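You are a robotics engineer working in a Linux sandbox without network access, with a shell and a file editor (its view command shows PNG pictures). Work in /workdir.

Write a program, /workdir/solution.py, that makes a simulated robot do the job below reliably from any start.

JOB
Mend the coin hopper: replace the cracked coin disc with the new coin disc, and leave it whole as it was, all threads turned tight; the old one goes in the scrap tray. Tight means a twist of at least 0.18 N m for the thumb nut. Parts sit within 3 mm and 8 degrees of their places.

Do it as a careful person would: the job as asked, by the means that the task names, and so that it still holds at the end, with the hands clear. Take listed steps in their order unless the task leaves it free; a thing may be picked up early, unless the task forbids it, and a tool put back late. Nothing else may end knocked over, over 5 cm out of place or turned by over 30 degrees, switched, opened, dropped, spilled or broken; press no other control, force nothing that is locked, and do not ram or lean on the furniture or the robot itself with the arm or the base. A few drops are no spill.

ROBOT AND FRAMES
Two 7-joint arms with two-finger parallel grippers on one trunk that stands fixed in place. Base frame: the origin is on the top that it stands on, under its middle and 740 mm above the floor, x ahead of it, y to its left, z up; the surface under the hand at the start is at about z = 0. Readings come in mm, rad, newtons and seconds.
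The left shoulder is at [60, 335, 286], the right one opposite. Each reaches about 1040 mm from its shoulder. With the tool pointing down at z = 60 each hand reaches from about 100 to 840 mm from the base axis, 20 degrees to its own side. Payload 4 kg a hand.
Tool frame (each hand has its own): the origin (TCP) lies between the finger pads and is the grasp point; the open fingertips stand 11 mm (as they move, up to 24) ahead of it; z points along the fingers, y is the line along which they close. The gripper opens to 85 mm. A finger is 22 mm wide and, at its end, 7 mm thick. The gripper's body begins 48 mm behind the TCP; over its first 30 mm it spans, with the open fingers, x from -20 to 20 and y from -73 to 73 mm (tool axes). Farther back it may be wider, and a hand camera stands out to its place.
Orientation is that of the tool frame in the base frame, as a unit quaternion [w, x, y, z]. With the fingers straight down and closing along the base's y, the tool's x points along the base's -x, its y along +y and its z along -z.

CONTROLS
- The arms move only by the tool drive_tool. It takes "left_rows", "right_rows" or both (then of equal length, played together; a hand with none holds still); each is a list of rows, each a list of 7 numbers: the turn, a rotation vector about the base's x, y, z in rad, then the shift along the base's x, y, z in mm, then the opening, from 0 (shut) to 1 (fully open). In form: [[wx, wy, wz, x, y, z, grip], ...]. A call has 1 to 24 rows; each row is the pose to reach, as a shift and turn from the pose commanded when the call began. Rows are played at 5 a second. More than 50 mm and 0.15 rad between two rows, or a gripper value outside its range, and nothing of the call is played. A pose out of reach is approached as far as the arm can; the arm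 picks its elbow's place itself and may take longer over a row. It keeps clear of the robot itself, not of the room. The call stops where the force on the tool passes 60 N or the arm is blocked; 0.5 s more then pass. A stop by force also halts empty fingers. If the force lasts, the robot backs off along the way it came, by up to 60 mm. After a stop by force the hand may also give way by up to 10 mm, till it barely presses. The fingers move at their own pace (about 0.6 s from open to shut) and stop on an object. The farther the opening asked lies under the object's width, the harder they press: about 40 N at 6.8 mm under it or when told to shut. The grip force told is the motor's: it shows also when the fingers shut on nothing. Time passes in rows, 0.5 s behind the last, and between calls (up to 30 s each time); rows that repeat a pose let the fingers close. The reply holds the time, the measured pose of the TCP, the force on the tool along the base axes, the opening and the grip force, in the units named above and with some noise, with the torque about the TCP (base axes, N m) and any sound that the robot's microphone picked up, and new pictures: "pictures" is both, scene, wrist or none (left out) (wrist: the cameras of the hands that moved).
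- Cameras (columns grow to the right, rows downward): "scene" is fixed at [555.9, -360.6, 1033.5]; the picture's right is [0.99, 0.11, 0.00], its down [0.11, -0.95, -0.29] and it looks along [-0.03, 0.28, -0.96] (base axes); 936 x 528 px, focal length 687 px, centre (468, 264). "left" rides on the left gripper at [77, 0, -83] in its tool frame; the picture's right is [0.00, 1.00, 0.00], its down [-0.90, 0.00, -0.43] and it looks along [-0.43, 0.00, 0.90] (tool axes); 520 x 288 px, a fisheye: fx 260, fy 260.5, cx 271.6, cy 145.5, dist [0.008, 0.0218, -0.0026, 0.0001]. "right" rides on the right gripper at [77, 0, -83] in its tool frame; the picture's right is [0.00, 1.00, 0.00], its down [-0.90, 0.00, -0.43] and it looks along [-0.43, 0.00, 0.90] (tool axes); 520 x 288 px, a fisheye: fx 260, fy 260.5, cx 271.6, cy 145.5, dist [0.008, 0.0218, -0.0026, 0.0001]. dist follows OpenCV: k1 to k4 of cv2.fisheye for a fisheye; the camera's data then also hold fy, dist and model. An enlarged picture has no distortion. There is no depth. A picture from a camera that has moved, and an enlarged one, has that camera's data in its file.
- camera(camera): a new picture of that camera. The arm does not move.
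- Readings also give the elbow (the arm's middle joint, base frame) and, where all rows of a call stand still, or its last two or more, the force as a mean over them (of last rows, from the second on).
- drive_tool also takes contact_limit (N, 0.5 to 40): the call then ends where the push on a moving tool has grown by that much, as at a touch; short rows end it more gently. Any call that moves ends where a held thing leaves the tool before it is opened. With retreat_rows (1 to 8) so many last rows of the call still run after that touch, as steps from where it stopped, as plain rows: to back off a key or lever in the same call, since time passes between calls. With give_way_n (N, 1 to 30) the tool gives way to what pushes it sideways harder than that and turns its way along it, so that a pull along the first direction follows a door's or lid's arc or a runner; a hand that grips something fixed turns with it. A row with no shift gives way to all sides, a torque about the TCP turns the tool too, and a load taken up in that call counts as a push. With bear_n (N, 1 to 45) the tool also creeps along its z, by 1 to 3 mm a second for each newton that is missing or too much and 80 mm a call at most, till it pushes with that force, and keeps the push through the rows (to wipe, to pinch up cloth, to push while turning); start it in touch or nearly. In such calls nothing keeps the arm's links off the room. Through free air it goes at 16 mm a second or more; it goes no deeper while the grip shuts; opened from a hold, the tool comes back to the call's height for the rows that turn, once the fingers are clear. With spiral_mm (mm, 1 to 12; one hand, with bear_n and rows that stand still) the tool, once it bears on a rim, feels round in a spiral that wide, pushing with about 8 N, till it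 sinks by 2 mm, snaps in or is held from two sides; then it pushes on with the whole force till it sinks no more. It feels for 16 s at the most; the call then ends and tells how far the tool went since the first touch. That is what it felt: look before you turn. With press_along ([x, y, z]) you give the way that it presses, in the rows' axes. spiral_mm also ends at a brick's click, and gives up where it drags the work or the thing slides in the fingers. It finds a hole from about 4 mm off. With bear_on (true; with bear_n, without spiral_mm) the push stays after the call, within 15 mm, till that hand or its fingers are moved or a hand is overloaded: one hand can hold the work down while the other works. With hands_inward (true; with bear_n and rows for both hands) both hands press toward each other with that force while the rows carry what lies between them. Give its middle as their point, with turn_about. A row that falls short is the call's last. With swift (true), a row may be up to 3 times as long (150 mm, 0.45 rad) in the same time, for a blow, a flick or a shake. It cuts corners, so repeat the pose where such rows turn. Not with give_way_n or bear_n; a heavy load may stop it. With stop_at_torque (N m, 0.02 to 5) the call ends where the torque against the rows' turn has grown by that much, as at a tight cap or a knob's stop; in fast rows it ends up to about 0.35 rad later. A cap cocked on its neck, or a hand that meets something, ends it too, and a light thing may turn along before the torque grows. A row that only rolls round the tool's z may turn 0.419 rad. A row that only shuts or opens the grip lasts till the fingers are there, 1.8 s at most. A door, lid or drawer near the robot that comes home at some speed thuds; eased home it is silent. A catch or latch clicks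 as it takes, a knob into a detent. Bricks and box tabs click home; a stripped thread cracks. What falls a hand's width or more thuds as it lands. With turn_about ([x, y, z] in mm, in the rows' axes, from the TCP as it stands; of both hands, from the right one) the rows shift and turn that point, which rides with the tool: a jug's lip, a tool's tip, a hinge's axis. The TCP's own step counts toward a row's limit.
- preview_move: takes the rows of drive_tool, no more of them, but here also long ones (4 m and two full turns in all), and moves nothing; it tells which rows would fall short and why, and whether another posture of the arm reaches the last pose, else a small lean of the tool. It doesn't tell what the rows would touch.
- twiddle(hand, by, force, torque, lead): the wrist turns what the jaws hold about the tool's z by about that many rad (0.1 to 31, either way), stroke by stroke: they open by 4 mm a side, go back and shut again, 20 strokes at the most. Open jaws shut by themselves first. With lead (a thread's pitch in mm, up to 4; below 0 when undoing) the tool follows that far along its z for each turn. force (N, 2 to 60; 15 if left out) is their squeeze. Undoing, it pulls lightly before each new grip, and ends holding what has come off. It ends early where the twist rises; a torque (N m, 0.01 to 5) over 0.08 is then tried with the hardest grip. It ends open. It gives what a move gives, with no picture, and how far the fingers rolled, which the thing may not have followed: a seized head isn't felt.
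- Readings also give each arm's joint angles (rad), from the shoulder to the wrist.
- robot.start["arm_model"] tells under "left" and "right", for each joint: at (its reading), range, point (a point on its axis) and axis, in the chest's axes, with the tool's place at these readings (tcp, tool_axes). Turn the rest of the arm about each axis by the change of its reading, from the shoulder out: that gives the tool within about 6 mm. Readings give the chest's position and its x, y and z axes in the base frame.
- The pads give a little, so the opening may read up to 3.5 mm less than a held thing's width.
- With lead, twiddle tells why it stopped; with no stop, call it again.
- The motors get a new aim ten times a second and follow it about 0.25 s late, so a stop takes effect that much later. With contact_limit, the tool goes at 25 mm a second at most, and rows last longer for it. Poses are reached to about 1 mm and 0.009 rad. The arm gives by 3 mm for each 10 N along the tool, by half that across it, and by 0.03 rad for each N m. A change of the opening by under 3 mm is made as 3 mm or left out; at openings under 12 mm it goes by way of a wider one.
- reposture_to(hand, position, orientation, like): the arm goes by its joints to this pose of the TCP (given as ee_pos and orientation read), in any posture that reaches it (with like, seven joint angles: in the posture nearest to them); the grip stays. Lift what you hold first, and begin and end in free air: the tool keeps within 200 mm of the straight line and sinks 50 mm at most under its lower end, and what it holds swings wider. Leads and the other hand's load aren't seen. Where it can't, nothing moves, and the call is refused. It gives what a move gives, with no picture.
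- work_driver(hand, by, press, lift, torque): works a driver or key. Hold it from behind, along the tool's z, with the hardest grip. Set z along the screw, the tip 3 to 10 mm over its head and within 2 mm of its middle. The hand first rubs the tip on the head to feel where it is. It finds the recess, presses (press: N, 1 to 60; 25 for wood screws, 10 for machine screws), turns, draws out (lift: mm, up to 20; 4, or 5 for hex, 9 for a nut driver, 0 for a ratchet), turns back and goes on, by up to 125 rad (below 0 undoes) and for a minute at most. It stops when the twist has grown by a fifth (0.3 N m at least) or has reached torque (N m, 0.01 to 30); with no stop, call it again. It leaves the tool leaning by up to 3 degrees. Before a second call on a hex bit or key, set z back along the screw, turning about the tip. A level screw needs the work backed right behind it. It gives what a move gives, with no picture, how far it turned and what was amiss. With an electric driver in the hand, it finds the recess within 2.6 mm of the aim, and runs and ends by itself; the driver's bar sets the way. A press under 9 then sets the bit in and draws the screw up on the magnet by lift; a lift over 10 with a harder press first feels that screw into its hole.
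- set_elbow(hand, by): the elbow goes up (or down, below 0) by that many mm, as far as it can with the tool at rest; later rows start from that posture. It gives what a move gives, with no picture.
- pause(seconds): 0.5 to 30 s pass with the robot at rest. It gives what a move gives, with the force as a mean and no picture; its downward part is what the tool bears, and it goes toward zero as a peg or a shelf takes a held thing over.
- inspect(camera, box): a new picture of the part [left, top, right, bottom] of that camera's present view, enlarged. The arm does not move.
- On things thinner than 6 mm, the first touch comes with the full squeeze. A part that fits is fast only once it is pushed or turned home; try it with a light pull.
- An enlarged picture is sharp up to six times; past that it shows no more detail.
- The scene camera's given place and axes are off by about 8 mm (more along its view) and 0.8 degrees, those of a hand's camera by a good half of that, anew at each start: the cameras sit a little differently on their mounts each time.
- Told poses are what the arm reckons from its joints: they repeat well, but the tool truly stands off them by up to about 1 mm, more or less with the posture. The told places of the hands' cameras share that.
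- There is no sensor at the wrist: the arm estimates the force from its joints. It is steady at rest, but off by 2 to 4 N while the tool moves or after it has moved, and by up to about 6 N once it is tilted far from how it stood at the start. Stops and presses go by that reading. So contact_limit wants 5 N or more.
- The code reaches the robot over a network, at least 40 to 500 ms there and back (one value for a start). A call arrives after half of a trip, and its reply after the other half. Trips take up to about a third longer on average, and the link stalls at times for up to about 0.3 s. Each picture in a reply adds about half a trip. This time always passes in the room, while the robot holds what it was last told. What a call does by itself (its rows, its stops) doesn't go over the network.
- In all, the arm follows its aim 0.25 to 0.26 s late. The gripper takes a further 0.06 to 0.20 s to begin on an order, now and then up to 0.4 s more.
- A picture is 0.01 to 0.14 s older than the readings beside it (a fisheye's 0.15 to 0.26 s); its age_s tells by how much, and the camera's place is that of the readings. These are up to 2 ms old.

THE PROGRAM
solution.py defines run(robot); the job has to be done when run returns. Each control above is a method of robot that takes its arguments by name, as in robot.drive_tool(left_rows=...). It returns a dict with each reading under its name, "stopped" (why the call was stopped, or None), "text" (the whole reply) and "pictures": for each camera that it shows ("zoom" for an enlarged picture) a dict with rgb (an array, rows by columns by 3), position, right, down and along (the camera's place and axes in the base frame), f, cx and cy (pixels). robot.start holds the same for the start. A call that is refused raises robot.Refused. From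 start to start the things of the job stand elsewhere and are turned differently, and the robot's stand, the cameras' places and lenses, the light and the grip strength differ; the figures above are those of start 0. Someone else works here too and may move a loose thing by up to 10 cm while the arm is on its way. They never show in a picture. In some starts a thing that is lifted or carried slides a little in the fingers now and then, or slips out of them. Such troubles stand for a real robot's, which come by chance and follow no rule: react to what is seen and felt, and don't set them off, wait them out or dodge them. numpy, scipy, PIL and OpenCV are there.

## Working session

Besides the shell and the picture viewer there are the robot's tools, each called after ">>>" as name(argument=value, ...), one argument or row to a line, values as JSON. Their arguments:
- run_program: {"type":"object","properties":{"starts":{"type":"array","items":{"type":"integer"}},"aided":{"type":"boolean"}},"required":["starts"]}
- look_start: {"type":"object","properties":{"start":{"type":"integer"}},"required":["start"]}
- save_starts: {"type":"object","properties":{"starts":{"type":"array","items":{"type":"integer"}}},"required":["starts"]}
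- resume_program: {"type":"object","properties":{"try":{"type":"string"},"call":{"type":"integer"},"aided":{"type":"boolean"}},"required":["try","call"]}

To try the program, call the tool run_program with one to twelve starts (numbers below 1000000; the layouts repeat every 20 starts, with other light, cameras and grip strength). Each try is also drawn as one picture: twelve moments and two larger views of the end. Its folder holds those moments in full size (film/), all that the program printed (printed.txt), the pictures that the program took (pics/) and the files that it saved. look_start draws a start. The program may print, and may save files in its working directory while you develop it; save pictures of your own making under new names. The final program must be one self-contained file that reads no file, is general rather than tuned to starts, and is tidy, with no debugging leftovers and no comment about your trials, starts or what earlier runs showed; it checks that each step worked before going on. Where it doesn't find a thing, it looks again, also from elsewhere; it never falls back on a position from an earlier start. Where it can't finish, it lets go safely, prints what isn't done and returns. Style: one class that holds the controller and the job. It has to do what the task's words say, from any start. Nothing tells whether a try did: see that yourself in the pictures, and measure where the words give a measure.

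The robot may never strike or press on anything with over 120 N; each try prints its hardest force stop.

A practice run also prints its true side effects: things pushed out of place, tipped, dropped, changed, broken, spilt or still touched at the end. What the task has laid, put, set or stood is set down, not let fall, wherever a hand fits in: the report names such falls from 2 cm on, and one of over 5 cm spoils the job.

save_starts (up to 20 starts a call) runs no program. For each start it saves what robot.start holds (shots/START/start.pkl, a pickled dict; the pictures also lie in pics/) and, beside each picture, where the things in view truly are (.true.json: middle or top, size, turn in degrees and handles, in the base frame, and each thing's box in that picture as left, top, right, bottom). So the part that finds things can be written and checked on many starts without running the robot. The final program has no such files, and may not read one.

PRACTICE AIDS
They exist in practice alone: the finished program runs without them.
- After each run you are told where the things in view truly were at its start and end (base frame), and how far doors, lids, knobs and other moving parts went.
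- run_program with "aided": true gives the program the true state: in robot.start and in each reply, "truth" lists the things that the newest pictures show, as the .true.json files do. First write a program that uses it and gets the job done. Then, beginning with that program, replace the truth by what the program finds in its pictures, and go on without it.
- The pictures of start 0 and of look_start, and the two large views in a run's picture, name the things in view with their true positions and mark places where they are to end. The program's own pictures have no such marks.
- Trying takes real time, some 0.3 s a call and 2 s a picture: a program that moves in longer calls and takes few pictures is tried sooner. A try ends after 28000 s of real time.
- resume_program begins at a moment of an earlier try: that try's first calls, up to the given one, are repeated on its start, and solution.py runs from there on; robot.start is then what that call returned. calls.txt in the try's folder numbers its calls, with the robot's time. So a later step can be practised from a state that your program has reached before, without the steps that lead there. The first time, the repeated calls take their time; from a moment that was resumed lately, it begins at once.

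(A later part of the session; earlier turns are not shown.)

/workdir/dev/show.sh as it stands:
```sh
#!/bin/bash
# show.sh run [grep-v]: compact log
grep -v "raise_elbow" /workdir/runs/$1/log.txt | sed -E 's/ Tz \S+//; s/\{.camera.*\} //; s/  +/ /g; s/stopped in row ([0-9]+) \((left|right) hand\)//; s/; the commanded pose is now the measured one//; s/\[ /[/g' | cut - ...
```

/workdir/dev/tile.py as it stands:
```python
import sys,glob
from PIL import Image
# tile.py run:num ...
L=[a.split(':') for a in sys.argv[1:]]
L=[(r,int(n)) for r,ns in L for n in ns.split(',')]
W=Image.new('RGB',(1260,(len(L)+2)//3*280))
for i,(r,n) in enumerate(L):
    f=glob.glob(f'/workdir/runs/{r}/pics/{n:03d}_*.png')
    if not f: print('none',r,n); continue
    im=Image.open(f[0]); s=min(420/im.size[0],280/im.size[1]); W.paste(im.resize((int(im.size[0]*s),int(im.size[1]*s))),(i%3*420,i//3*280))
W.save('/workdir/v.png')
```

>>> run_program(
  starts=[100,101,102,103,104,105,106,107,108,109,113,115],
  aided=false,
)

```text
start 100: the program ran to its end; ended at 867 s after 385 calls; force stops 0; side effects: none; picture: runs/033_start100/film.png
truly, at the start (base frame, mm): coin disc middle [713.0, -104.0, 10.0], turned 101.0 degrees; stirrer middle [500.0, -20.0, 72.0], turned 0.0 degrees; hopper bowl middle [500.0, -20.0, 81.0], turned 0.0 degrees; spindle cap middle [500.0, -20.0, 89.0], turned 0.0 degrees; thumb nut middle [412.0, -20.0, 67.0], turned 0.0 degrees; thumb nut middle [588.0, -20.0, 67.0], turned 0.0 degrees; cracked coin disc middle [500.0, -20.0, 56.0], turned 0.0 degrees; scrap top [757.0, 100.0, 4.0], turned 23.0 degrees; coin hopper leaflet middle [409.0, 181.0, 133.0], turned -2.0 degrees
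truly, at the end (base frame, mm): coin disc middle [500.0, -20.0, 56.0], turned 90.0 degrees; stirrer middle [500.0, -20.0, 72.0], turned 0.0 degrees; hopper bowl middle [501.0, -20.0, 81.0], turned 0.0 degrees; spindle cap middle [500.0, -20.0, 89.0], turned 0.0 degrees; thumb nut middle [412.0, -20.0, 67.0], turned 32.0 degrees; thumb nut middle [588.0, -20.0, 67.0], turned 32.0 degrees; cracked coin disc middle [749.0, 97.0, 14.0], turned 23.0 degrees; scrap top [757.0, 100.0, 4.0], turned 23.0 degrees; coin hopper leaflet middle [409.0, 181.0, 133.0], turned -2.0 degrees; scrap tray middle [757.0, 100.0, 18.0], turned 23.0 degrees
The hopper is mended.
t 866 calls 385 pics 52 cpu 58 main right

start 101: the program ran to its end; ended at 850 s after 408 calls; force stops 0; side effects: none; picture: runs/033_start101/film.png
truly, at the start (base frame, mm): coin disc middle [567.0, 58.0, 10.0], turned 40.0 degrees; stirrer middle [400.0, -20.0, 72.0], turned 0.0 degrees; hopper bowl middle [400.0, -20.0, 81.0], turned 0.0 degrees; spindle cap middle [400.0, -20.0, 89.0], turned 0.0 degrees; thumb nut middle [312.0, -20.0, 67.0], turned 0.0 degrees; thumb nut middle [488.0, -20.0, 67.0], turned 0.0 degrees; cracked coin disc middle [400.0, -20.0, 56.0], turned 0.0 degrees; scrap top [724.0, -44.0, 4.0], turned -26.0 degrees; coin hopper leaflet middle [455.0, 282.0, 133.0], turned -15.0 degrees
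truly, at the end (base frame, mm): coin disc middle [400.0, -20.0, 56.0], turned 90.0 degrees; stirrer middle [400.0, -20.0, 72.0], turned 0.0 degrees; hopper bowl middle [400.0, -20.0, 81.0], turned 0.0 degrees; spindle cap middle [400.0, -20.0, 89.0], turned 1.0 degrees; thumb nut middle [312.0, -20.0, 67.0], turned 169.0 degrees; thumb nut middle [488.0, -20.0, 67.0], turned 38.0 degrees; cracked coin disc middle [720.0, -51.0, 14.0], turned 54.0 degrees; scrap top [724.0, -44.0, 4.0], turned -26.0 degrees; coin hopper leaflet middle [455.0, 282.0, 133.0], turned -15.0 degrees; scrap tray middle [724.0, -44.0, 18.0], turned -26.0 degrees
The hopper is mended.
t 850 calls 408 pics 63 cpu 80 main right

start 102: the program ran to its end; ended at 591 s after 294 calls; force stops 0; side effects: none; picture: runs/033_start102/film.png
truly, at the start (base frame, mm): coin disc middle [562.0, -153.0, 10.0], turned 57.0 degrees; stirrer middle [400.0, -20.0, 72.0], turned 0.0 degrees; hopper bowl middle [400.0, -20.0, 81.0], turned 0.0 degrees; spindle cap middle [400.0, -20.0, 89.0], turned 0.0 degrees; thumb nut middle [312.0, -20.0, 67.0], turned 0.0 degrees; thumb nut middle [488.0, -20.0, 67.0], turned 0.0 degrees; cracked coin disc middle [400.0, -20.0, 56.0], turned 0.0 degrees; scrap top [779.0, 41.0, 4.0], turned 25.0 degrees; coin hopper leaflet middle [418.0, 174.0, 133.0], turned -4.0 degrees
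truly, at the end (base frame, mm): coin disc middle [400.0, -20.0, 56.0], turned 90.0 degrees; stirrer middle [400.0, -20.0, 72.0], turned 0.0 degrees; hopper bowl middle [398.0, -23.0, 89.0], turned -1.0 degrees; spindle cap middle [400.0, -20.0, 89.0], turned 1.0 degrees; thumb nut middle [612.0, -50.0, 9.0], turned 65.0 degrees; thumb nut middle [372.0, -270.0, 9.0], turned -57.0 degrees; cracked coin disc middle [773.0, 37.0, 14.0], turned 25.0 degrees; scrap top [779.0, 41.0, 4.0], turned 25.0 degrees; coin hopper leaflet middle [418.0, 174.0, 133.0], turned -4.0 degrees
Trouble: the bowl isn't seen on its seat.
Trouble: the bowl isn't seen on the hopper.
Trouble: the bowl isn't seen on the hopper.
Trouble: the bowl isn't seen on the hopper.
Trouble: the bowl isn't seen on the hopper.
Trouble: the bowl isn't seen on the hopper.
Trouble: the bowl isn't seen on the hopper.
Stopped: too many tries to fit the bowl. Not done: fit the bowl; fit the first thumb nut; fit the second thumb nut; clear the hands
t 591 calls 294 pics 54 cpu 66 main right

start 103: the program ran to its end; ended at 978 s after 397 calls; force stops 0; side effects: none; picture: runs/033_start103/film.png
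truly, at the start (base frame, mm): coin disc middle [430.0, -99.0, 10.0], turned -29.0 degrees; stirrer middle [600.0, 20.0, 72.0], turned 180.0 degrees; hopper bowl middle [600.0, 20.0, 81.0], turned 180.0 degrees; spindle cap middle [600.0, 20.0, 89.0], turned 180.0 degrees; thumb nut middle [688.0, 20.0, 67.0], turned 180.0 degrees; thumb nut middle [512.0, 20.0, 67.0], turned 180.0 degrees; cracked coin disc middle [600.0, 20.0, 56.0], turned 180.0 degrees; scrap top [255.0, 64.0, 4.0], turned 168.0 degrees; coin hopper leaflet middle [711.0, -293.0, 133.0], turned 175.0 degrees
truly, at the end (base frame, mm): coin disc middle [600.0, 19.0, 56.0], turned 0.0 degrees; stirrer middle [601.0, 20.0, 72.0], turned -180.0 degrees; hopper bowl middle [601.0, 20.0, 81.0], turned 180.0 degrees; spindle cap middle [600.0, 20.0, 89.0], turned -180.0 degrees; thumb nut middle [688.0, 20.0, 67.0], turned 38.0 degrees; thumb nut middle [512.0, 20.0, 67.0], turned -175.0 degrees; cracked coin disc middle [256.0, 64.0, 14.0], turned 148.0 degrees; scrap top [255.0, 64.0, 4.0], turned 168.0 degrees; coin hopper leaflet middle [711.0, -293.0, 133.0], turned 175.0 degrees; scrap tray middle [255.0, 64.0, 18.0], turned 168.0 degrees
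The hopper is mended.
t 977 calls 397 pics 52 cpu 58 main left

start 104: the program ran to its end; ended at 844 s after 418 calls; force stops 0; side effects: none; picture: runs/033_start104/film.png
truly, at the start (base frame, mm): coin disc middle [492.0, -174.0, 10.0], turned 172.0 degrees; stirrer middle [400.0, -20.0, 72.0], turned 0.0 degrees; hopper bowl middle [400.0, -20.0, 81.0], turned 0.0 degrees; spindle cap middle [400.0, -20.0, 89.0], turned 0.0 degrees; thumb nut middle [312.0, -20.0, 67.0], turned 0.0 degrees; thumb nut middle [488.0, -20.0, 67.0], turned 0.0 degrees; cracked coin disc middle [400.0, -20.0, 56.0], turned 0.0 degrees; scrap top [675.0, 91.0, 4.0], turned 0.0 degrees; coin hopper leaflet middle [289.0, 172.0, 133.0], turned -1.0 degrees
truly, at the end (base frame, mm): coin disc middle [400.0, -20.0, 56.0], turned 180.0 degrees; stirrer middle [400.0, -20.0, 72.0], turned 0.0 degrees; hopper bowl middle [399.0, -21.0, 81.0], turned 0.0 degrees; spindle cap middle [400.0, -20.0, 89.0], turned 0.0 degrees; thumb nut middle [312.0, -20.0, 67.0], turned 157.0 degrees; thumb nut middle [488.0, -20.0, 67.0], turned -174.0 degrees; cracked coin disc middle [675.0, 91.0, 14.0], turned 0.0 degrees; scrap top [675.0, 91.0, 4.0], turned 0.0 degrees; coin hopper leaflet middle [289.0, 172.0, 133.0], turned -1.0 degrees; scrap tray middle [675.0, 91.0, 18.0], turned 0.0 degrees
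Trouble: the first thumb nut slipped out of the fingers.
The hopper is mended.
t 844 calls 418 pics 57 cpu 68 main left

start 105: the program ran to its end; ended at 895 s after 385 calls; force stops 0; side effects: none; picture: runs/033_start105/film.png
truly, at the start (base frame, mm): coin disc middle [597.0, -184.0, 10.0], turned 43.0 degrees; stirrer middle [500.0, -20.0, 72.0], turned 0.0 degrees; hopper bowl middle [500.0, -20.0, 81.0], turned 0.0 degrees; spindle cap middle [500.0, -20.0, 89.0], turned 0.0 degrees; thumb nut middle [412.0, -20.0, 67.0], turned 0.0 degrees; thumb nut middle [588.0, -20.0, 67.0], turned 0.0 degrees; cracked coin disc middle [500.0, -20.0, 56.0], turned 0.0 degrees; scrap top [823.0, 138.0, 4.0], turned 16.0 degrees; coin hopper leaflet middle [426.0, 203.0, 133.0], turned 14.0 degrees
truly, at the end (base frame, mm): coin disc middle [500.0, -20.0, 56.0], turned 90.0 degrees; stirrer middle [500.0, -20.0, 72.0], turned 0.0 degrees; hopper bowl middle [501.0, -20.0, 81.0], turned 0.0 degrees; spindle cap middle [500.0, -20.0, 89.0], turned 0.0 degrees; thumb nut middle [412.0, -20.0, 67.0], turned 73.0 degrees; thumb nut middle [588.0, -20.0, 67.0], turned 33.0 degrees; cracked coin disc middle [828.0, 148.0, 14.0], turned 73.0 degrees; scrap top [823.0, 138.0, 4.0], turned 16.0 degrees; coin hopper leaflet middle [426.0, 203.0, 133.0], turned 14.0 degrees; scrap tray middle [823.0, 138.0, 18.0], turned 16.0 degrees
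The hopper is mended.
t 895 calls 385 pics 52 cpu 58 main right

start 106: the program ran to its end; ended at 1154 s after 529 calls; force stops 0; side effects: none; picture: runs/033_start106/film.png
truly, at the start (base frame, mm): coin disc middle [214.0, -79.0, 10.0], turned 80.0 degrees; stirrer middle [230.0, 150.0, 72.0], turned -90.0 degrees; hopper bowl middle [230.0, 150.0, 81.0], turned -90.0 degrees; spindle cap middle [230.0, 150.0, 89.0], turned -90.0 degrees; thumb nut middle [230.0, 238.0, 67.0], turned -90.0 degrees; thumb nut middle [230.0, 62.0, 67.0], turned -90.0 degrees; cracked coin disc middle [230.0, 150.0, 56.0], turned -90.0 degrees; scrap top [335.0, -233.0, 4.0], turned -107.0 degrees; coin hopper leaflet middle [417.0, 228.0, 133.0], turned -86.0 degrees; scrap tray middle [335.0, -233.0, 18.0], turned -107.0 degrees
truly, at the end (base frame, mm): coin disc middle [230.0, 150.0, 56.0], turned 90.0 degrees; stirrer middle [230.0, 150.0, 72.0], turned -90.0 degrees; hopper bowl middle [229.0, 150.0, 81.0], turned -90.0 degrees; spindle cap middle [230.0, 150.0, 89.0], turned -90.0 degrees; thumb nut middle [230.0, 238.0, 67.0], turned -76.0 degrees; thumb nut middle [230.0, 62.0, 67.0], turned -61.0 degrees; cracked coin disc middle [335.0, -232.0, 14.0], turned -137.0 degrees; scrap top [335.0, -233.0, 4.0], turned -107.0 degrees; coin hopper leaflet middle [417.0, 228.0, 133.0], turned -86.0 degrees
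The hopper is mended.
t 1154 calls 529 pics 57 cpu 66 main right

start 107: the program ran to its end; ended at 662 s after 378 calls; force stops 0; side effects: none; picture: runs/033_start107/film.png
truly, at the start (base frame, mm): coin disc middle [154.0, -219.0, 10.0], turned 38.0 degrees; stirrer middle [180.0, 0.0, 72.0], turned -90.0 degrees; hopper bowl middle [180.0, 0.0, 81.0], turned -90.0 degrees; spindle cap middle [180.0, 0.0, 89.0], turned -90.0 degrees; thumb nut middle [180.0, 88.0, 67.0], turned -90.0 degrees; thumb nut middle [180.0, -88.0, 67.0], turned -90.0 degrees; cracked coin disc middle [180.0, 0.0, 56.0], turned -90.0 degrees; scrap top [338.0, -316.0, 4.0], turned -88.0 degrees; coin hopper leaflet middle [484.0, -10.0, 133.0], turned -89.0 degrees; scrap tray middle [338.0, -316.0, 18.0], turned -88.0 degrees
truly, at the end (base frame, mm): coin disc middle [512.0, 299.0, 10.0], turned 169.0 degrees; stirrer middle [480.0, -329.0, 7.0], turned 146.0 degrees; hopper bowl middle [302.0, 300.0, 27.0], turned 180.0 degrees; spindle cap middle [151.0, 181.0, 10.0], turned -85.0 degrees; thumb nut middle [301.0, 181.0, 9.0], turned -107.0 degrees; thumb nut middle [211.0, 211.0, 9.0], turned -38.0 degrees; cracked coin disc middle [339.0, -316.0, 14.0], turned 162.0 degrees; scrap top [338.0, -316.0, 4.0], turned -88.0 degrees; coin hopper leaflet middle [484.0, -10.0, 133.0], turned -89.0 degrees
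Stopped: the new coin disc is out of reach. Not done: fit the new coin disc; fit the stirrer; fit the spindle cap; fit the bowl; fit the first thumb nut; fit the second thumb nut; clear the hands
t 662 calls 378 pics 58 cpu 72 main right

start 108: the program ran to its end; ended at 800 s after 412 calls; force stops 0; side effects: none; picture: runs/033_start108/film.png
truly, at the start (base frame, mm): coin disc middle [612.0, 49.0, 10.0], turned 73.0 degrees; stirrer middle [400.0, -20.0, 72.0], turned 0.0 degrees; hopper bowl middle [400.0, -20.0, 81.0], turned 0.0 degrees; spindle cap middle [400.0, -20.0, 89.0], turned 0.0 degrees; thumb nut middle [312.0, -20.0, 67.0], turned 0.0 degrees; thumb nut middle [488.0, -20.0, 67.0], turned 0.0 degrees; cracked coin disc middle [400.0, -20.0, 56.0], turned 0.0 degrees; scrap top [563.0, -200.0, 4.0], turned 74.0 degrees; coin hopper leaflet middle [428.0, 274.0, 133.0], turned 10.0 degrees; scrap tray middle [563.0, -200.0, 18.0], turned 74.0 degrees
truly, at the end (base frame, mm): coin disc middle [400.0, -20.0, 56.0], turned 90.0 degrees; stirrer middle [400.0, -20.0, 72.0], turned 0.0 degrees; hopper bowl middle [399.0, -21.0, 81.0], turned 0.0 degrees; spindle cap middle [400.0, -20.0, 89.0], turned 4.0 degrees; thumb nut middle [312.0, -20.0, 67.0], turned -86.0 degrees; thumb nut middle [488.0, -20.0, 67.0], turned 37.0 degrees; cracked coin disc middle [563.0, -199.0, 14.0], turned -16.0 degrees; scrap top [563.0, -200.0, 4.0], turned 74.0 degrees; coin hopper leaflet middle [428.0, 274.0, 133.0], turned 10.0 degrees; scrap tray middle [563.0, -200.0, 18.0], turned 74.0 degrees
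Trouble: the second thumb nut slipped out of the fingers.
The hopper is mended.
t 800 calls 412 pics 55 cpu 60 main right

start 109: the program ran to its end; ended at 930 s after 434 calls; force stops 0; side effects: none; picture: runs/033_start109/film.png
truly, at the start (base frame, mm): coin disc middle [125.0, 88.0, 10.0], turned -28.0 degrees; stirrer middle [280.0, 200.0, 72.0], turned -90.0 degrees; hopper bowl middle [280.0, 200.0, 81.0], turned -90.0 degrees; spindle cap middle [280.0, 200.0, 89.0], turned -90.0 degrees; thumb nut middle [280.0, 288.0, 67.0], turned -90.0 degrees; thumb nut middle [280.0, 112.0, 67.0], turned -90.0 degrees; cracked coin disc middle [280.0, 200.0, 56.0], turned -90.0 degrees; scrap top [295.0, -188.0, 4.0], turned -112.0 degrees; coin hopper leaflet middle [488.0, 287.0, 133.0], turned -92.0 degrees; scrap tray middle [295.0, -188.0, 18.0], turned -112.0 degrees
truly, at the end (base frame, mm): coin disc middle [280.0, 200.0, 56.0], turned 0.0 degrees; stirrer middle [280.0, 200.0, 72.0], turned -90.0 degrees; hopper bowl middle [280.0, 200.0, 81.0], turned -90.0 degrees; spindle cap middle [280.0, 200.0, 89.0], turned -89.0 degrees; thumb nut middle [280.0, 288.0, 67.0], turned 158.0 degrees; thumb nut middle [280.0, 112.0, 67.0], turned -1.0 degrees; cracked coin disc middle [297.0, -188.0, 14.0], turned -142.0 degrees; scrap top [295.0, -188.0, 4.0], turned -112.0 degrees; coin hopper leaflet middle [488.0, 287.0, 133.0], turned -92.0 degrees
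The hopper is mended.
t 930 calls 434 pics 52 cpu 60 main right

start 113: the program ran to its end; ended at 44 s after 27 calls; force stops 0; side effects: none; picture: runs/033_start113/film.png
truly, at the start (base frame, mm): coin disc middle [211.0, -268.0, 10.0], turned 58.0 degrees; stirrer middle [180.0, 0.0, 72.0], turned -90.0 degrees; hopper bowl middle [180.0, 0.0, 81.0], turned -90.0 degrees; spindle cap middle [180.0, 0.0, 89.0], turned -90.0 degrees; thumb nut middle [180.0, 88.0, 67.0], turned -90.0 degrees; thumb nut middle [180.0, -88.0, 67.0], turned -90.0 degrees; cracked coin disc middle [180.0, 0.0, 56.0], turned -90.0 degrees; scrap top [19.0, -157.0, 4.0], turned 71.0 degrees; coin hopper leaflet middle [468.0, 68.0, 133.0], turned -82.0 degrees
truly, at the end (base frame, mm): coin disc middle [211.0, -268.0, 10.0], turned 58.0 degrees; stirrer middle [180.0, 0.0, 72.0], turned -90.0 degrees; hopper bowl middle [180.0, 0.0, 81.0], turned -90.0 degrees; spindle cap middle [180.0, 0.0, 89.0], turned -90.0 degrees; thumb nut middle [180.0, 88.0, 67.0], turned -90.0 degrees; thumb nut middle [180.0, -88.0, 67.0], turned -90.0 degrees; cracked coin disc middle [180.0, 0.0, 56.0], turned -90.0 degrees; scrap top [19.0, -157.0, 4.0], turned 71.0 degrees; scrap tray middle [19.0, -157.0, 18.0], turned 71.0 degrees; coin hopper leaflet middle [468.0, 68.0, 133.0], turned -82.0 degrees
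Trouble: the right arm falls short.
Trouble: the right arm falls short.
Trouble: the right arm falls short.
Trouble: the right arm falls short.
Trouble: the right arm falls short.
Trouble: the right arm falls short.
Trouble: the right arm falls short.
Stopped: too many tries to calibrate the hand camera. Not done: calibrate the hand camera; find the new disc and the tray; take off the first thumb nut; take off the second thumb nut; take off the bowl; take off the spindle cap; take off the stirrer; lay the cracked disc in the scrap tray; fit the new coin disc; fit the stirrer; fit the spindle cap; fit the bowl; fit the first thumb nut; fit the second thumb nut; clear the hands
t 44 calls 27 pics 7 cpu 21 main left

start 115: the program ran to its end; ended at 1048 s after 502 calls; force stops 0; side effects: none; picture: runs/033_start115/film.png
truly, at the start (base frame, mm): coin disc middle [156.0, 46.0, 10.0], turned 170.0 degrees; stirrer middle [339.0, 156.0, 72.0], turned -135.0 degrees; hopper bowl middle [339.0, 156.0, 81.0], turned -135.0 degrees; spindle cap middle [339.0, 156.0, 89.0], turned -135.0 degrees; thumb nut middle [402.0, 218.0, 67.0], turned -135.0 degrees; thumb nut middle [277.0, 93.0, 67.0], turned -135.0 degrees; cracked coin disc middle [339.0, 156.0, 56.0], turned -135.0 degrees; scrap top [79.0, -120.0, 4.0], turned -150.0 degrees; coin hopper leaflet middle [503.0, 10.0, 133.0], turned -142.0 degrees
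truly, at the end (base frame, mm): coin disc middle [340.0, 156.0, 56.0], turned -135.0 degrees; stirrer middle [339.0, 156.0, 72.0], turned -135.0 degrees; hopper bowl middle [345.0, 152.0, 89.0], turned -133.0 degrees; spindle cap middle [339.0, 156.0, 89.0], turned -136.0 degrees; thumb nut middle [424.0, 368.0, 9.0], turned -104.0 degrees; thumb nut middle [487.0, 304.0, 9.0], turned 67.0 degrees; cracked coin disc middle [73.0, -124.0, 14.0], turned -130.0 degrees; coin hopper leaflet middle [503.0, 10.0, 133.0], turned -142.0 degrees
Trouble: the bowl isn't seen on its seat.
Trouble: the bowl can't be found.
Stopped: the bowl can't be found. Not done: fit the bowl; fit the first thumb nut; fit the second thumb nut; clear the hands
t 1048 calls 502 pics 199 cpu 355 main left
```

```bash
cd /workdir; for r in 102 115; do echo == $r; W=190 bash dev/show.sh 033_start$r | sed -n '/Done: fit the spindle cap/,$p' | grep -v "pic [0-9]" | head -34; done
```

```text
== 102
>>> Done: fit the spindle cap.
248 519s r travel/take_route/follow 9 [668.4 -192.8 122.6] r0.52 l0.00 sw0.23 j0.1,0.9,-0.3 e [-0.6 1.6 -14.4] F [0.4, 1.3, -0.6] w 22.0 g 0.1 
249 521s r travel/take_route/follow 3 [669.3 -194.2 90.2] r0.51 l0.00 sw0.23 j0.1,1.0,-0.2 e [0.3 0.2 -9.8] F [2.3, 0.1, 1.7] w 22.0 g 0.1 
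 SIGHT bowl share 0.79/0.62 cpu 1.1 [702. -230.5 0. ] 42.6 lean 0.0 
251 524s r take/descend/slide 2 [669.5 -195. 77.7] r0.51 l0.00 sw0.23 j0.1,1.0,-0.2 e [0.4 -0.3 -5.3] F [3.4, 1.3, 1.9] w 22.0 g 0.2 
252 526s r descend/lower/slide 7 {'contact_limit': 8} [669.4 -195.1 51.8] r0.52 l0.00 sw0.22 j0.1,1.0,-0.2 e [0.3 -0.4 -3.2] F [1.8, 0.6, 1.1] w 22.0 g 0.2 
253 527s r descend/settle/slide 2 [669.5 -195.1 51.8] r0.52 l0.00 sw0.22 j0.1,1.0,-0.2 e [0.4 -0.4 -3.2] F [1.7, 0.6, 0.9] w 22.0 g 0.0 
254 528s r descend/settle/slide 2 [669.5 -195. 52.9] r0.52 l0.00 sw0.23 j0.1,1.0,-0.2 e [0.4 -0.3 -2.1] F [1.5, 0.8, 0.5] w 22.0 g 0.3 
255 529s r descend/settle/slide 2 [669.3 -194.4 53.8] r0.51 l0.00 sw0.23 j0.1,1.0,-0.2 e [0.2 0.3 -1.2] F [1.4, 0.8, 0.6] w 22.0 g 0.1 
256 531s r descend/settle/slide 2 [669.3 -194.4 53.7] r0.51 l0.00 sw0.23 j0.1,1.0,-0.2 e [0.2 0.3 -1.3] F [1.2, 0.7, 0.7] w 22.0 g 0.1 
257 532s r fetch/take/set_jaws 1 [668.8 -194.5 54.9] r0.51 l0.00 sw0.22 j0.1,1.0,-0.2 e [-0.4 0.1 0.4] F [1.6, 0.7, 1.6] w 6.1 g 34.8 
258 533s r fetch/take/slide 2 [667.9 -194.5 79.1] r0.51 l0.00 sw0.22 j0.1,1.0,-0.2 e [-1.3 0.1 -0.4] F [2.9, 0.9, -0.7] w 6.1 g 34.9 
259 534s r travel/take_route/follow 3 [666.7 -194.2 200. ] r0.51 l0.00 sw0.23 j0.1,0.9,-0.3 e [-1.2 0.3 0. ] F [2.1, 1.9, -1.0] w 6.1 g 34.3 
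260 537s r travel/take_route/follow 10 [400. 28.5 199.8] r-0.82 l0.00 sw0.10 j0.7,0.5,-0.1 e [-1.1 -0.2 -0.2] F [2.8, 0.2, -0.2] w 6.1 g 34.2 
261 539s r travel/take_route/follow 3 [401.8 28.2 165.7] r-0.82 l0.00 sw0.10 j0.7,0.6,-0.1 e [0.7 -0.5 -0.2] F [3.9, 2.0, 0.5] w 6.1 g 35.2 
 HOLD bowl share 0.81/0.60 [-0.5 45.6 58.1] lean 3.0 
263 545s r enter/settle/slide 2 [401.6 28.4 158.1] r-0.82 l0.06 sw0.09 j0.8,0.6,-0.1 e [0. -0.1 -0.4] F [2.0, 0.8, 0.1] w 6.1 g 34.5 
264 546s r enter/settle/slide 4 [401.4 28.6 128.9] r-0.81 l0.05 sw0.09 j0.8,0.7,-0.1 e [-0.2 0.1 0.4] F [1.8, 1.4, 0.5] w 6.1 g 34.6 
265 548s r enter/settle/slide 2 [401.5 28.7 129. ] r-0.81 l0.05 sw0.09 j0.8,0.7,-0.1 e [-0.1 0.2 0.5] F [1.8, 1.5, 0.6] w 6.1 g 34.4 
266 549s r enter/settle/slide 2 [401.4 28.6 128.6] r-0.82 l0.05 sw0.09 j0.8,0.7,-0.1 e [-0.2 0.1 0.1] F [1.7, 1.3, 0.1] w 6.1 g 34.9 
267 550s r enter/lower/slide 6 {'contact_limit': 7} [401.3 28.9 122.4] r-0.82 l0.06 sw0.09 j0.8,0.7,-0.1 e [-0.3 0.4 15.9] F [0.9, 1.3, 2.1] w 6.1 g 34.9 STOP : the force on the tool changed
268 555s r put_on/slide_on/enter 2 {'bear_n': 10, 'spiral_mm': 4, 'press_along': [0, 0, -1]} [398.7 32.3 111.5] r-0.85 l0.15 sw0.06 j0.9,0.7,-0.1 e [-2.6 3.4 -10.9] F [2.5, 0.4, 2.6] w 6.1 g
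269 556s r slide_on/release/set_jaws 1 [398.9 32.3 110.1] r-0.85 l0.15 sw0.06 j0.9,0.7,-0.1 e [0.2 0. -1.4] F [2.2, 0.4, 0.3] w 22.0 g 0.0 
270 558s r slide_on/release/slide 5 [398.4 32.6 155.5] r-0.85 l0.15 sw0.06 j0.9,0.6,-0.1 e [-0.3 0.3 -1. ] F [1.4, 1.7, 1.6] w 22.0 g 0.1 
 SIGHT bowl share 0.31/0.68 cpu 1.1 NONE
>>> Trouble: the bowl isn't seen on its seat.
272 560s r _run_code/recover/set_jaws 1 [398.3 32.5 155.3] r-0.85 l0.15 sw0.06 j0.9,0.6,-0.1 e [-0.3 0.1 -0.8] F [1.2, 1.8, 1.5] w 34.8 g 0.1 
273 561s r _run_code/recover/slide 1 [398.1 32.1 164.4] r-0.85 l0.15 sw0.06 j0.9,0.6,-0.1 e [-0.2 -0.4 -0.6] F [1.6, 1.3, 0.5] w 34.8 g 0.1 
 SIGHT bowl share 0.43/0.70 cpu 1.3 NONE
 SIGHT bowl share 0.53/0.70 cpu 1.3 [401.9 -22.6 61.8] -2.7 lean 0.7 
276 566s r travel/take_route/follow 5 [398.4 -71.6 161.3] r-0.71 l0.02 sw0.06 j0.6,0.4,-0.1 e [-0.8 0.1 -0. ] F [2.2, 2.2, 0.7] w 22.0 g 0.1 
 SIGHT bowl share 0.38/0.63 cpu 0.9 NONE
>>> Trouble: the bowl isn't seen on the hopper.
278 569s r _run_code/recover/set_jaws 1 [398.5 -71.4 161.2] r-0.71 l0.01 sw0.07 j0.6,0.4,-0.1 e [-0.4 0.3 -0.1] F [2.1, 2.3, 0.6] w 34.8 g 0.0 
== 115
>>> Done: fit the spindle cap.
237 489s l travel/take_route/follow 13 [337. 518.8 127.5] r0.47 l0.01 sw0.09 j-0.4,0.3,0.3 e [-1.4 0.5 -12.5] F [0.7, -0.2, -0.6] w 22.0 g 0.0 
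238 490s l travel/take_route/follow 3 [338.3 517.5 92.3] r0.47 l0.00 sw0.10 j-0.4,0.4,0.3 e [-0.1 -0.8 -7.7] F [-0.5, 0.5, 0.0] w 22.0 g 0.0 
 SIGHT bowl share 0.06/0.59 cpu 1.0 NONE
 SIGHT bowl share 0.82/0.51 cpu 2.2 [320. 505.1 -0.1] -119.7 lean 0.2 
242 499s l travel/take_route/follow 4 [361.8 480.7 95.7] r0.60 l0.01 sw0.10 j-0.3,0.4,0.3 e [-0.5 -0.4 -4.3] F [0.2, 0.2, -0.7] w 22.0 g 0.0 
 SIGHT bowl share 0.88/0.62 cpu 1.1 [319.9 505.2 0. ] -119.5 lean 0.0 
244 502s l take/descend/slide 2 [362.3 481.6 80.4] r0.60 l0.01 sw0.10 j-0.3,0.5,0.3 e [0.1 0.3 -2.6] F [0.5, -0.8, 0.8] w 22.0 g 0.0 
245 504s l descend/lower/slide 7 {'contact_limit': 8} [362.3 480.9 53.7] r0.61 l0.00 sw0.10 j-0.3,0.5,0.2 e [0.1 -0.4 -1.3] F [0.6, -0.1, 1.1] w 22.0 g 0.0 
246 505s l descend/settle/slide 2 [362.3 481. 53.5] r0.61 l0.00 sw0.10 j-0.3,0.5,0.2 e [0.1 -0.3 -1.5] F [0.5, -0.2, 1.0] w 22.0 g 0.2 
247 506s l descend/settle/slide 2 [362.6 481.1 54.3] r0.61 l0.00 sw0.10 j-0.3,0.5,0.2 e [0.4 -0.2 -0.7] F [0.7, 0.3, 0.5] w 22.0 g 0.1 
248 507s l fetch/take/set_jaws 1 [362.8 481.2 54.5] r0.61 l0.00 sw0.10 j-0.3,0.5,0.2 e [0.4 -0. -0.2] F [1.3, 0.2, 1.5] w 6.1 g 44.0 
249 508s l fetch/take/slide 2 [361.9 481.6 79.1] r0.61 l0.00 sw0.10 j-0.3,0.5,0.3 e [-0.5 0.4 -0.6] F [0.5, 0.7, -1.8] w 6.1 g 43.4 
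250 510s l travel/take_route/follow 3 [361.4 481.8 199.7] r0.61 l0.00 sw0.08 j-0.2,0.2,0.3 e [-0.5 0.2 -0.3] F [0.7, -1.1, -2.2] w 6.1 g 43.1 
251 512s l travel/take_route/follow 10 [374.5 121. 199.8] r1.39 l0.00 sw-0.01 j0.6,0.3,0.0 e [-0.4 -0.1 -0.2] F [0.6, 1.0, -1.9] w 6.1 g 43.4 
252 514s l travel/take_route/follow 3 [374.5 121. 165. ] r1.39 l0.00 sw-0.01 j0.6,0.3,0.0 e [-0.4 -0.1 -0.5] F [0.2, 0.7, 0.1] w 6.1 g 42.8 
 HOLD bowl share 0.49/0.59 [-0.6 -48.4 59.6] lean 1.6 
254 520s l enter/settle/slide 2 [377.5 122.3 160.8] r1.41 l0.03 sw-0.00 j0.6,0.4,0.0 e [0.5 0.3 -0.4] F [0.1, 0.5, -1.5] w 6.1 g 44.0 
255 521s l enter/settle/slide 4 [377.7 122.1 131.3] r1.41 l0.03 sw0.00 j0.6,0.4,0.0 e [0.7 0.1 0.1] F [0.2, 1.1, -0.2] w 6.1 g 43.5 
256 522s l enter/settle/slide 2 [377.6 122.3 131. ] r1.41 l0.03 sw-0.00 j0.6,0.4,0.0 e [0.6 0.3 -0.2] F [0.2, 0.7, -0.7] w 6.1 g 43.8 
257 524s l enter/settle/slide 2 [376.8 121.5 131.7] r1.41 l0.03 sw-0.00 j0.6,0.4,0.0 e [-0.2 -0.5 0.5] F [0.2, 1.2, -1.2] w 6.1 g 43.7 
258 525s l enter/settle/slide 2 [377. 122.3 131.2] r1.41 l0.03 sw-0.00 j0.6,0.4,0.0 e [-0. 0.3 0. ] F [-0.5, 0.8, -1.0] w 6.1 g 43.5 
259 526s l enter/lower/slide 6 {'contact_limit': 7} [378. 122.6 118.6] r1.40 l0.03 sw-0.01 j0.6,0.5,0.0 e [1. 0.6 9.4] F [0.6, 2.6, -0.5] w 6.1 g 43.7 STOP : the force on the tool changed by
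260 531s l put_on/slide_on/enter 2 {'bear_n': 10, 'spiral_mm': 4, 'press_along': [0, 0, -1]} [382.7 117.6 109.4] r1.39 l0.17 sw-0.00 j0.6,0.6,0.0 e [4.7 -5. -9.2] F [-0.2, 0.4, 2.2] w 6.1 g 
261 532s l slide_on/release/set_jaws 1 [382.8 117.7 108.4] r1.39 l0.17 sw0.00 j0.6,0.6,0.0 e [0.1 0.1 -1. ] F [-0.3, 0.0, -0.3] w 22.0 g 0.0 
262 534s l slide_on/release/slide 5 [382.8 118.1 153.3] r1.39 l0.17 sw0.00 j0.6,0.5,0.0 e [0.1 0.5 -1.1] F [1.1, -1.2, -0.5] w 22.0 g 0.1 
 SIGHT bowl share 0.37/0.68 cpu 1.1 NONE
>>> Trouble: the bowl isn't seen on its seat.
264 536s l _run_code/recover/set_jaws 1 [382.8 118.1 153.1] r1.39 l0.17 sw0.00 j0.6,0.5,0.0 e [0.1 0.3 -0.9] F [0.9, -1.3, -0.6] w 34.8 g 0.0 
265 537s l _run_code/recover/slide 1 [383.5 117.9 164.4] r1.38 l0.17 sw0.00 j0.6,0.5,0.0 e [0.7 -0.2 -0.6] F [0.2, -0.8, -0.9] w 34.8 g 0.1 
 SIGHT bowl share 0.35/0.74 cpu 1.3 NONE
 SIGHT bowl share 0.37/0.74 cpu 1.2 NONE
 SIGHT bowl share 0.35/0.72 cpu 1.3 NONE
 SIGHT bowl share 0.24/0.63 cpu 1.2 NONE
```

```bash
cd /workdir && cut -c1-200 runs/033_start113/log.txt | head -24
```

```text
1 camera {'camera': 'scene'} _run_code/survey/picture pic 1
2 camera {'camera': 'left'} _run_code/survey/picture pic 2
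3 camera {'camera': 'right'} _run_code/survey/picture pic 3
4 inspect {'camera': 'scene', 'box': [359, 281, 498, 383]} spot/sight/zoom pic 4
   SIGHT hopper share 0.86/0.85 cpu 2.6 [163.    0.3  -5.5] -89.2 lean 0.8 
   LEAFLET True [np.float64(0.8280254777070064), np.float64(0.45375722543352603)] [351.   59.1] []
>>> Done: find the hopper.
5 camera {'camera': 'scene'} _run_code/prepare/picture pic 5
6 inspect {'camera': 'scene', 'box': [521, 215, 588, 278]} spot/sight/zoom pic 6
   SIGHT new coin disc share 0.95/0.98 cpu 0.5 [ 198.9 -269.   -11.5] -31.1 lean 0.7 
7 inspect {'camera': 'scene', 'box': [511, 313, 629, 428]} spot/sight/zoom pic 7
   SIGHT scrap tray share 0.81/1.02 cpu 0.3 [   4.6 -160.    -6.5] -18.0 lean 0.7 
8 24s r prepare/park/raise_elbow set_elbow {'by': 300} [ 389.  -379.2  317.1] r-3.01 l0.00 sw-0.15 j-2.8,-0.1,-2.5 e  F [-1.0, 0.0, -0.4] Tz -0.16 w 85.1 g 0.1 
9 24s r prepare/park/raise_elbow set_elbow {'by': 300} [ 389.  -379.1  316.9] r-3.01 l0.00 sw-0.15 j-2.8,-0.1,-2.5 e  F [-1.0, 0.0, -0.4] Tz -0.15 w 85.1 g 0.1 
10 27s r park/take_route/follow 14  [ 261.3 -620.5  369. ] r-2.75 l0.01 sw-0.57 j-3.1,-0.3,-1.6 e [175.8  73.6 -31. ] F [0.8, 0.6, -2.1] Tz 0.11 w 85.1 g 0.1 
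>>> Trouble: the right arm falls short.
11 28s r prepare/park/raise_elbow set_elbow {'by': 300} [ 261.6 -620.2  368.8] r-2.76 l0.01 sw-0.57 j-3.1,-0.3,-1.6 e  F [0.9, 0.6, -2.1] Tz 0.11 w 85.1 g 0.0 
12 29s r park/take_route/follow 7  [ 257.2 -623.2  370.2] r-2.75 l0.02 sw-0.75 j-3.1,-0.5,-1.5 e [171.7  70.9 -29.8] F [1.0, 1.2, -1.6] Tz -0.04 w 85.1 g 0.1 
>>> Trouble: the right arm falls short.
13 30s r prepare/park/raise_elbow set_elbow {'by': 300} [ 257.2 -623.2  370.4] r-2.75 l0.02 sw-0.60 j-3.1,-0.4,-1.6 e  F [1.9, -0.1, -0.8] Tz -0.05 w 85.1 g 0.0 
14 31s r prepare/park/raise_elbow set_elbow {'by': 300} [ 257.3 -623.2  370.3] r-2.76 l0.02 sw-0.60 j-3.1,-0.4,-1.6 e  F [1.9, -0.1, -0.7] Tz -0.05 w 85.1 g 0.0 
15 32s r park/take_route/follow 7  [ 250.  -626.6  372.2] r-2.75 l0.03 sw-0.60 j-3.1,-0.4,-1.6 e [164.5  67.5 -27.8] F [1.1, 0.1, -0.4] Tz 0.01 w 85.1 g 0.0 
>>> Trouble: the right arm falls short.
16 32s r prepare/park/raise_elbow set_elbow {'by': 300} [ 250.  -626.7  372.2] r-2.75 l0.03 sw-0.59 j-3.1,-0.4,-1.6 e  F [1.1, 0.1, -0.4] Tz 0.02 w 85.1 g 0.1 
```

```bash
cd /workdir && grep -h "HOLD bowl" runs/03[03]_*/log.txt runs/027_*/log.txt | cut -c1-120 | awk 'NR%2==0' | head -40; ls runs/033_start102/pics/*.png | tail -12 | head -4;  grep -n "inspect" runs/033_start115/calls.txt | awk '$2>490 && $2<540'; grep -n "inspect" runs/033_start102/calls.txt | awk '$2>515 && $2<570'
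```

```text
   HOLD bowl share 0.82/0.59 [ -0.3 -46.8  57.6] lean 0.1 err [-0.7 -0.5  0.5] yaw 0.0 tilt 0
   HOLD bowl share 0.83/0.59 [ -0.7 -46.   56.9] lean 2.4 err [-1.1 -0.5  0.5] yaw -0.3 tilt 3
   HOLD bowl share 0.80/0.59 [  0.4 -45.8  56.8] lean 2.4 err [-0.8 -0.9  0.4] yaw -0.7 tilt 2
   HOLD bowl share 0.84/0.59 [-0.  46.  57.9] lean 0.1 err [-0.3 -0.2 -0.3] yaw -0.1 tilt 0
   HOLD bowl share 0.54/0.59 [  0.3 -46.2  56.5] lean 2.2 err [ 0.8 -1.3  1.8] yaw -0.7 tilt 3
   HOLD bowl share 0.78/0.59 [  0.7 -44.9  57.8] lean 2.8 err [ 0.4 -0.5 -0.2] yaw -0.3 tilt 3
   HOLD bowl share 0.79/0.59 [ 0.3 46.1 57.9] lean 0.2 err [ 0.   0.2 -0.6] yaw -0.4 tilt 0
   HOLD bowl share 0.83/0.60 [-0.1 46.1 58. ] lean 2.6 err [ 0.9 -0.3 -0.1] yaw -0.1 tilt 3
   HOLD bowl share 0.80/0.61 [-0.5 46.  58.1] lean 3.4 err [ 0.2 -0.4 -0.8] yaw 0.0 tilt 4
   HOLD bowl share 0.82/0.60 [ 0.2 46.  58.4] lean 0.5 err [ 0.5  0.1 -0.3] yaw -0.5 tilt 1
   HOLD bowl share 0.56/0.59 [ -0.  -46.2  58. ] lean 1.6 
   HOLD bowl share 0.76/0.60 [ -0.3 -45.6  57.6] lean 2.6 
   HOLD bowl share 0.83/0.59 [ -0.5 -46.1  57.4] lean 0.6 
   HOLD bowl share 0.79/0.59 [ -0.6 -46.   57.5] lean 2.7 
   HOLD bowl share 0.81/0.60 [-0.5 45.6 58.1] lean 3.0 
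   HOLD bowl share 0.86/0.57 [-0.2 46.3 57.7] lean 0.4 
   HOLD bowl share 0.80/0.60 [ 0.2 45.8 57.4] lean 3.1 
   HOLD bowl share 0.80/0.60 [ 0.2 45.6 57.4] lean 3.0 
   HOLD bowl share 0.79/0.60 [  0.  -44.9  58.2] lean 1.2 
   HOLD bowl share 0.83/0.58 [ 0.  46.  57.7] lean 3.0 
   HOLD bowl share 0.55/0.60 [ 0.2 46.7 58.4] lean 2.4 
   HOLD bowl share 0.79/0.59 [  0.3 -45.6  57.7] lean 0.4 
   HOLD bowl share 0.81/0.60 [  0.1 -46.1  58.1] lean 0.4 
   HOLD bowl share 0.76/0.57 [-0.5 46.1 57.8] lean 2.5 
   HOLD bowl share 0.81/0.59 [-1.5 45.8 57.5] lean 2.7 
   HOLD bowl share 0.79/0.58 [ 0.1 46.  58. ] lean 0.5 
   HOLD bowl share 0.75/0.60 [  0.4 -48.4  61.3] lean 0.2 err [0.9 0.  0.8] yaw -0.6 tilt 0
   HOLD bowl share 0.75/0.60 [  0.3 -48.4  60.5] lean 0.6 err [ 0.2  0.3 -0.2] yaw 0.1 tilt 0
   HOLD bowl share 0.88/0.58 [ -0.4 -48.   61. ] lean 0.2 err [-0.4 -0.1 -0.5] yaw 0.5 tilt 0
   HOLD bowl share 0.79/0.55 [ -0.4 -47.8  61.1] lean 0.3 err [-0.5 -0.6  0.7] yaw 0.2 tilt 0
   HOLD bowl share 0.80/0.57 [-0.1 48.2 59.7] lean 0.3 err [0.4 0.  0.2] yaw 0.2 tilt 0
   HOLD bowl share 0.81/0.60 [-0.1 48.1 60.8] lean 0.1 err [ 0.7 -0.6 -0.8] yaw 0.4 tilt 0
   HOLD bowl share 0.85/0.60 [-0.5 48.4 60.6] lean 0.2 err [-0.7 -0.5  0.4] yaw -0.2 tilt 0
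   HOLD bowl share 0.81/0.58 [-0.3 48.4 59.6] lean 0.2 err [-0.5 -0.3 -0.4] yaw 0.5 tilt 0
   HOLD bowl share 0.86/0.58 [ -0.9 -48.   63.4] lean 0.1 err [-0.6 -0.6  0.3] yaw 0.1 tilt 0
   HOLD bowl share 0.84/0.60 [-0.1 48.  60.6] lean 0.1 err [-0.6  0.4 -0.2] yaw 0.3 tilt 0
   HOLD bowl share 0.80/0.60 [-0.1 48.  60.8] lean 0.2 err [-0.4  0.6 -0.1] yaw 0.0 tilt 0
   HOLD bowl share 0.85/0.60 [-0.  48.  61.6] lean 0.1 err [ 0.2  0.5 -0.4] yaw -0.1 tilt 0
   HOLD bowl share 0.77/0.60 [  0.  -48.1  60.6] lean 0.3 err [ 0.1 -0.2  0.4] yaw -0.1 tilt 0
   HOLD bowl share 0.79/0.59 [ -0.  -47.6  59.8] lean 0.3 err [-0.5  0.3  0.2] yaw 0.3 tilt 0
runs/033_start102/pics/286_zoom.png
runs/033_start102/pics/289_zoom.png
runs/033_start102/pics/302_zoom.png
runs/033_start102/pics/311_zoom.png
239:239 490.1 s inspect
241:241 495.4 s inspect
243:243 499.4 s inspect
253:253 514.1 s inspect
263:263 534.1 s inspect
266:266 537.4 s inspect
267:267 539.0 s inspect
250:250 521.3 s inspect
262:262 538.9 s inspect
271:271 557.9 s inspect
274:274 561.5 s inspect
275:275 563.1 s inspect
277:277 566.6 s inspect
```

```bash
cd /workdir && for r in runs/033_*; do echo $r $(grep -h "HOLD bowl" $r/log.txt | sed 's/HOLD bowl share//') $(W=300 bash dev/show.sh $(basename $r) | sed -n '/Done: fit the spindle cap/,/Done: fit the bowl/p' | grep -c spiral); done; python3 dev/tile.py 033_start115:243,253,263 033_start102:250,262,271
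```

```text
runs/033_start100 0.56/0.59 [ -0. -46.2 58. ] lean 1.6 0.85/0.60 [ -0.4 -45.8 57.8] lean 1.4 0.76/0.60 [ -0.3 -45.6 57.6] lean 2.6 0
runs/033_start101 0.75/0.60 [ -0.2 -46.2 57.3] lean 2.6 0.83/0.59 [ -0.5 -46.1 57.4] lean 0.6 0.76/0.60 [ -0.1 -45.7 57. ] lean 2.8 0
runs/033_start102 0.79/0.59 [ -0.6 -46. 57.5] lean 2.7 0.78/0.59 [ -0.7 -45.9 57.7] lean 0.3 0.81/0.60 [-0.5 45.6 58.1] lean 3.0 1
runs/033_start103 0.80/0.57 [-0. 46.4 57.6] lean 2.6 0.86/0.57 [-0.2 46.3 57.7] lean 0.4 0.79/0.57 [ 0. 46.1 57.6] lean 2.6 0
runs/033_start104 0.80/0.60 [ 0.2 45.8 57.4] lean 3.1 0.81/0.59 [ 0.3 45.4 57.3] lean 0.3 0.80/0.60 [ 0.2 45.6 57.4] lean 3.0 0
runs/033_start105 0.55/0.59 [ 0.1 -45.4 58.5] lean 2.5 0.79/0.60 [ 0. -44.9 58.2] lean 1.2 0.75/0.60 [ -0.5 -45.2 58.4] lean 3.2 0
runs/033_start106 0.83/0.58 [ 0. 46. 57.7] lean 3.0 0.81/0.58 [-0.2 46. 57.9] lean 0.5 0.55/0.60 [ 0.2 46.7 58.4] lean 2.4 2
runs/033_start107 0.83/0.59 [ 0.4 -45.8 57.6] lean 3.0 0.79/0.59 [ 0.3 -45.6 57.7] lean 0.4 0
runs/033_start108 0.78/0.60 [ 0.2 -46. 57.9] lean 2.7 0.81/0.60 [ 0.1 -46.1 58.1] lean 0.4 0.75/0.60 [ 0.2 -45.7 57.8] lean 3.1 0
runs/033_start109 0.76/0.57 [-0.5 46.1 57.8] lean 2.5 0.83/0.56 [-0.6 45.9 57.9] lean 0.1 0.81/0.59 [-1.5 45.8 57.5] lean 2.7 0
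runs/033_start113 0
runs/033_start115 0.83/0.58 [ 0.3 46.3 57.9] lean 2.6 0.79/0.58 [ 0.1 46. 58. ] lean 0.5 0.49/0.59 [ -0.6 -48.4 59.6] lean 1.6 1
none 033_start115 243
none 033_start115 253
none 033_start115 263
none 033_start102 271
```

View /workdir/v.png

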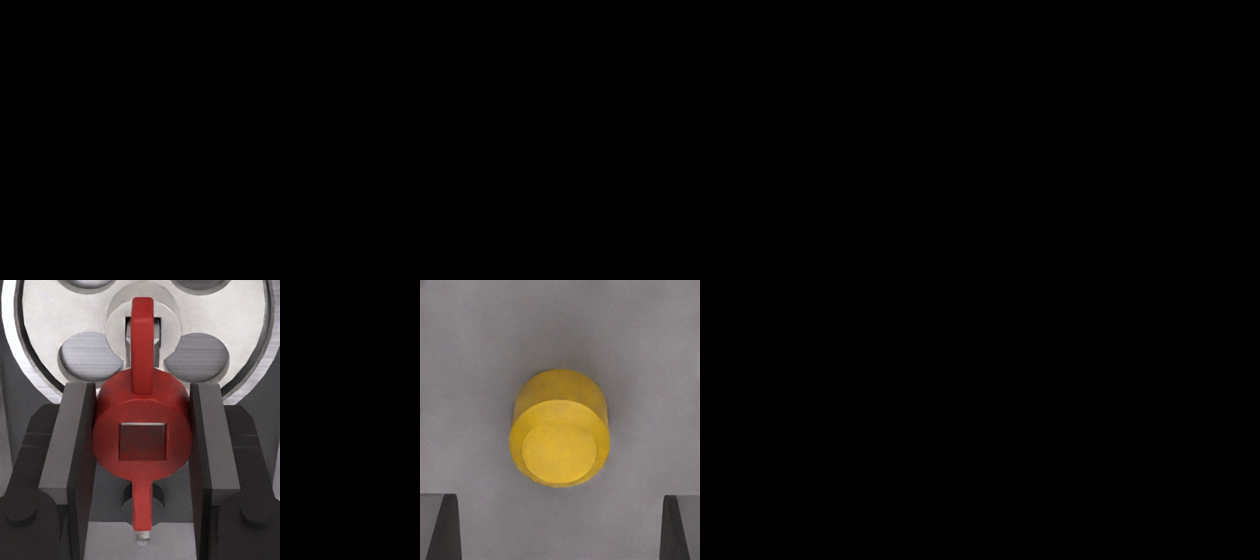

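```bash
cd /workdir && sed -i "s|    f=glob.glob(f'/workdir/runs/{r}/pics/{n:03d}_\*.png')|    f=[g for g in sorted(glob.glob(f'/workdir/runs/{r}/pics/*.png'),key=lambda g:int(g.split('/')[-1].split('_')[0])) if '/000_' not in g][n-1:n]|" dev/tile.py; for r in 115 102 106; do grep -B1 -E "(HOLD|SIGHT) bowl" runs/033_start$r/log.txt | grep -oE "pic [0-9]+|HOLD|SIGHT" | head -24| tr '\n' ' '; echo; done; cat dev/dl.py | head -40
```

```text
pic 18 SIGHT pic 19 HOLD pic 20 HOLD pic 21 SIGHT pic 44 SIGHT pic 46 SIGHT pic 47 SIGHT pic 48 HOLD pic 49 SIGHT pic 50 SIGHT pic 51 SIGHT pic 52 SIGHT 
pic 18 SIGHT pic 19 HOLD pic 20 HOLD pic 21 SIGHT pic 44 SIGHT pic 45 HOLD pic 46 SIGHT pic 47 SIGHT pic 48 SIGHT pic 49 SIGHT pic 50 SIGHT pic 51 SIGHT 
pic 23 SIGHT pic 24 HOLD pic 25 HOLD pic 26 SIGHT pic 49 SIGHT pic 50 HOLD pic 51 SIGHT 
import glob,json,pickle,sys,time,os
for f in sorted(glob.glob('/workdir/src/[0-8]*.py')): exec(compile(open(f).read(),f,'exec'))
np.set_printoptions(precision=2,suppress=True,linewidth=200)
def loadpic(f):
    d=json.load(open(f[:-4]+'.json')); d['rgb']=cv2.imread(f)[...,::-1].copy(); return d
def draw(view,shape,pose,res=None,img=None,k=2):
    if img is None: img=cv2.resize(np.uint8(np.clip(view.rgb[...,::-1],0,255)),None,fx=k,fy=k,interpolation=cv2.INTER_CUBIC)
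    e=visible_edges(view,shape,pose)
    for u in project(view,carry(pose,e[:,:3])):
        if abs(u).max()<5000: cv2.circle(img,tuple(np.round(((u+.5)*k-.5)*16).astype(int)),20,(255,0,255),-1,cv2.LINE_AA,4)
    if res is not None and res.share>0:
        for u in project(view,carry(pose,res.points)): cv2.circle(img,tuple(np.round(((u+.5)*k-.5)*16).astype(int)),20,(0,200,0),-1,cv2.LINE_AA,4)
    return img
def mont(ims,cols,H=None,out='/workdir/v.png'):
    if H: ims=[cv2.resize(i,None,fx=H/i.shape[0],fy=H/i.shape[0],interpolation=cv2.INTER_AREA) for i in ims]
    H=max(i.shape[0] for i in ims); W=max(i.shape[1] for i in ims)
    o=np.zeros(((len(ims)+cols-1)//cols*H,cols*W,3),np.uint8)
    for k,i in enumerate(ims): o[k//cols*H:k//cols*H+i.shape[0],k%cols*W:k%cols*W+i.shape[1]]=i
    cv2.imwrite(out,o)
def truth0(s): return json.load(open(f'/workdir/shots/{s%20}/pics/000_scene.true.json'))['things']
def tget(s,n): return [t for t in truth0(s) if t['name']==n]
def zooms(run): return sorted(glob.glob(f'/workdir/runs/{run}/pics/*zoom.png'))
def rect(view,pose,z,half,res,tick=10):
    xs=np.arange(-half[0],half[0],res); ys=np.arange(half[1],-half[1],-res)
    P=np.stack(np.meshgrid(xs,ys,[z]),-1)[:,:,0]
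    img=np.uint8(np.clip(sample(view.rgb,project(view,carry(pose,P)))[...,::-1],0,255)).copy()
    for x in np.arange(-(half[0]//tick)*tick,half[0],tick):
        for y in np.arange(-(half[1]//tick)*tick,half[1],tick):
            cv2.circle(img,(int(round((x+half[0])/res)),int(round((half[1]-y)/res))),2 if x==0 or y==0 else 1,(0,255,0) if x%(5*tick) or y%(5*tick) else (0,0,255),-1)
    return img
```

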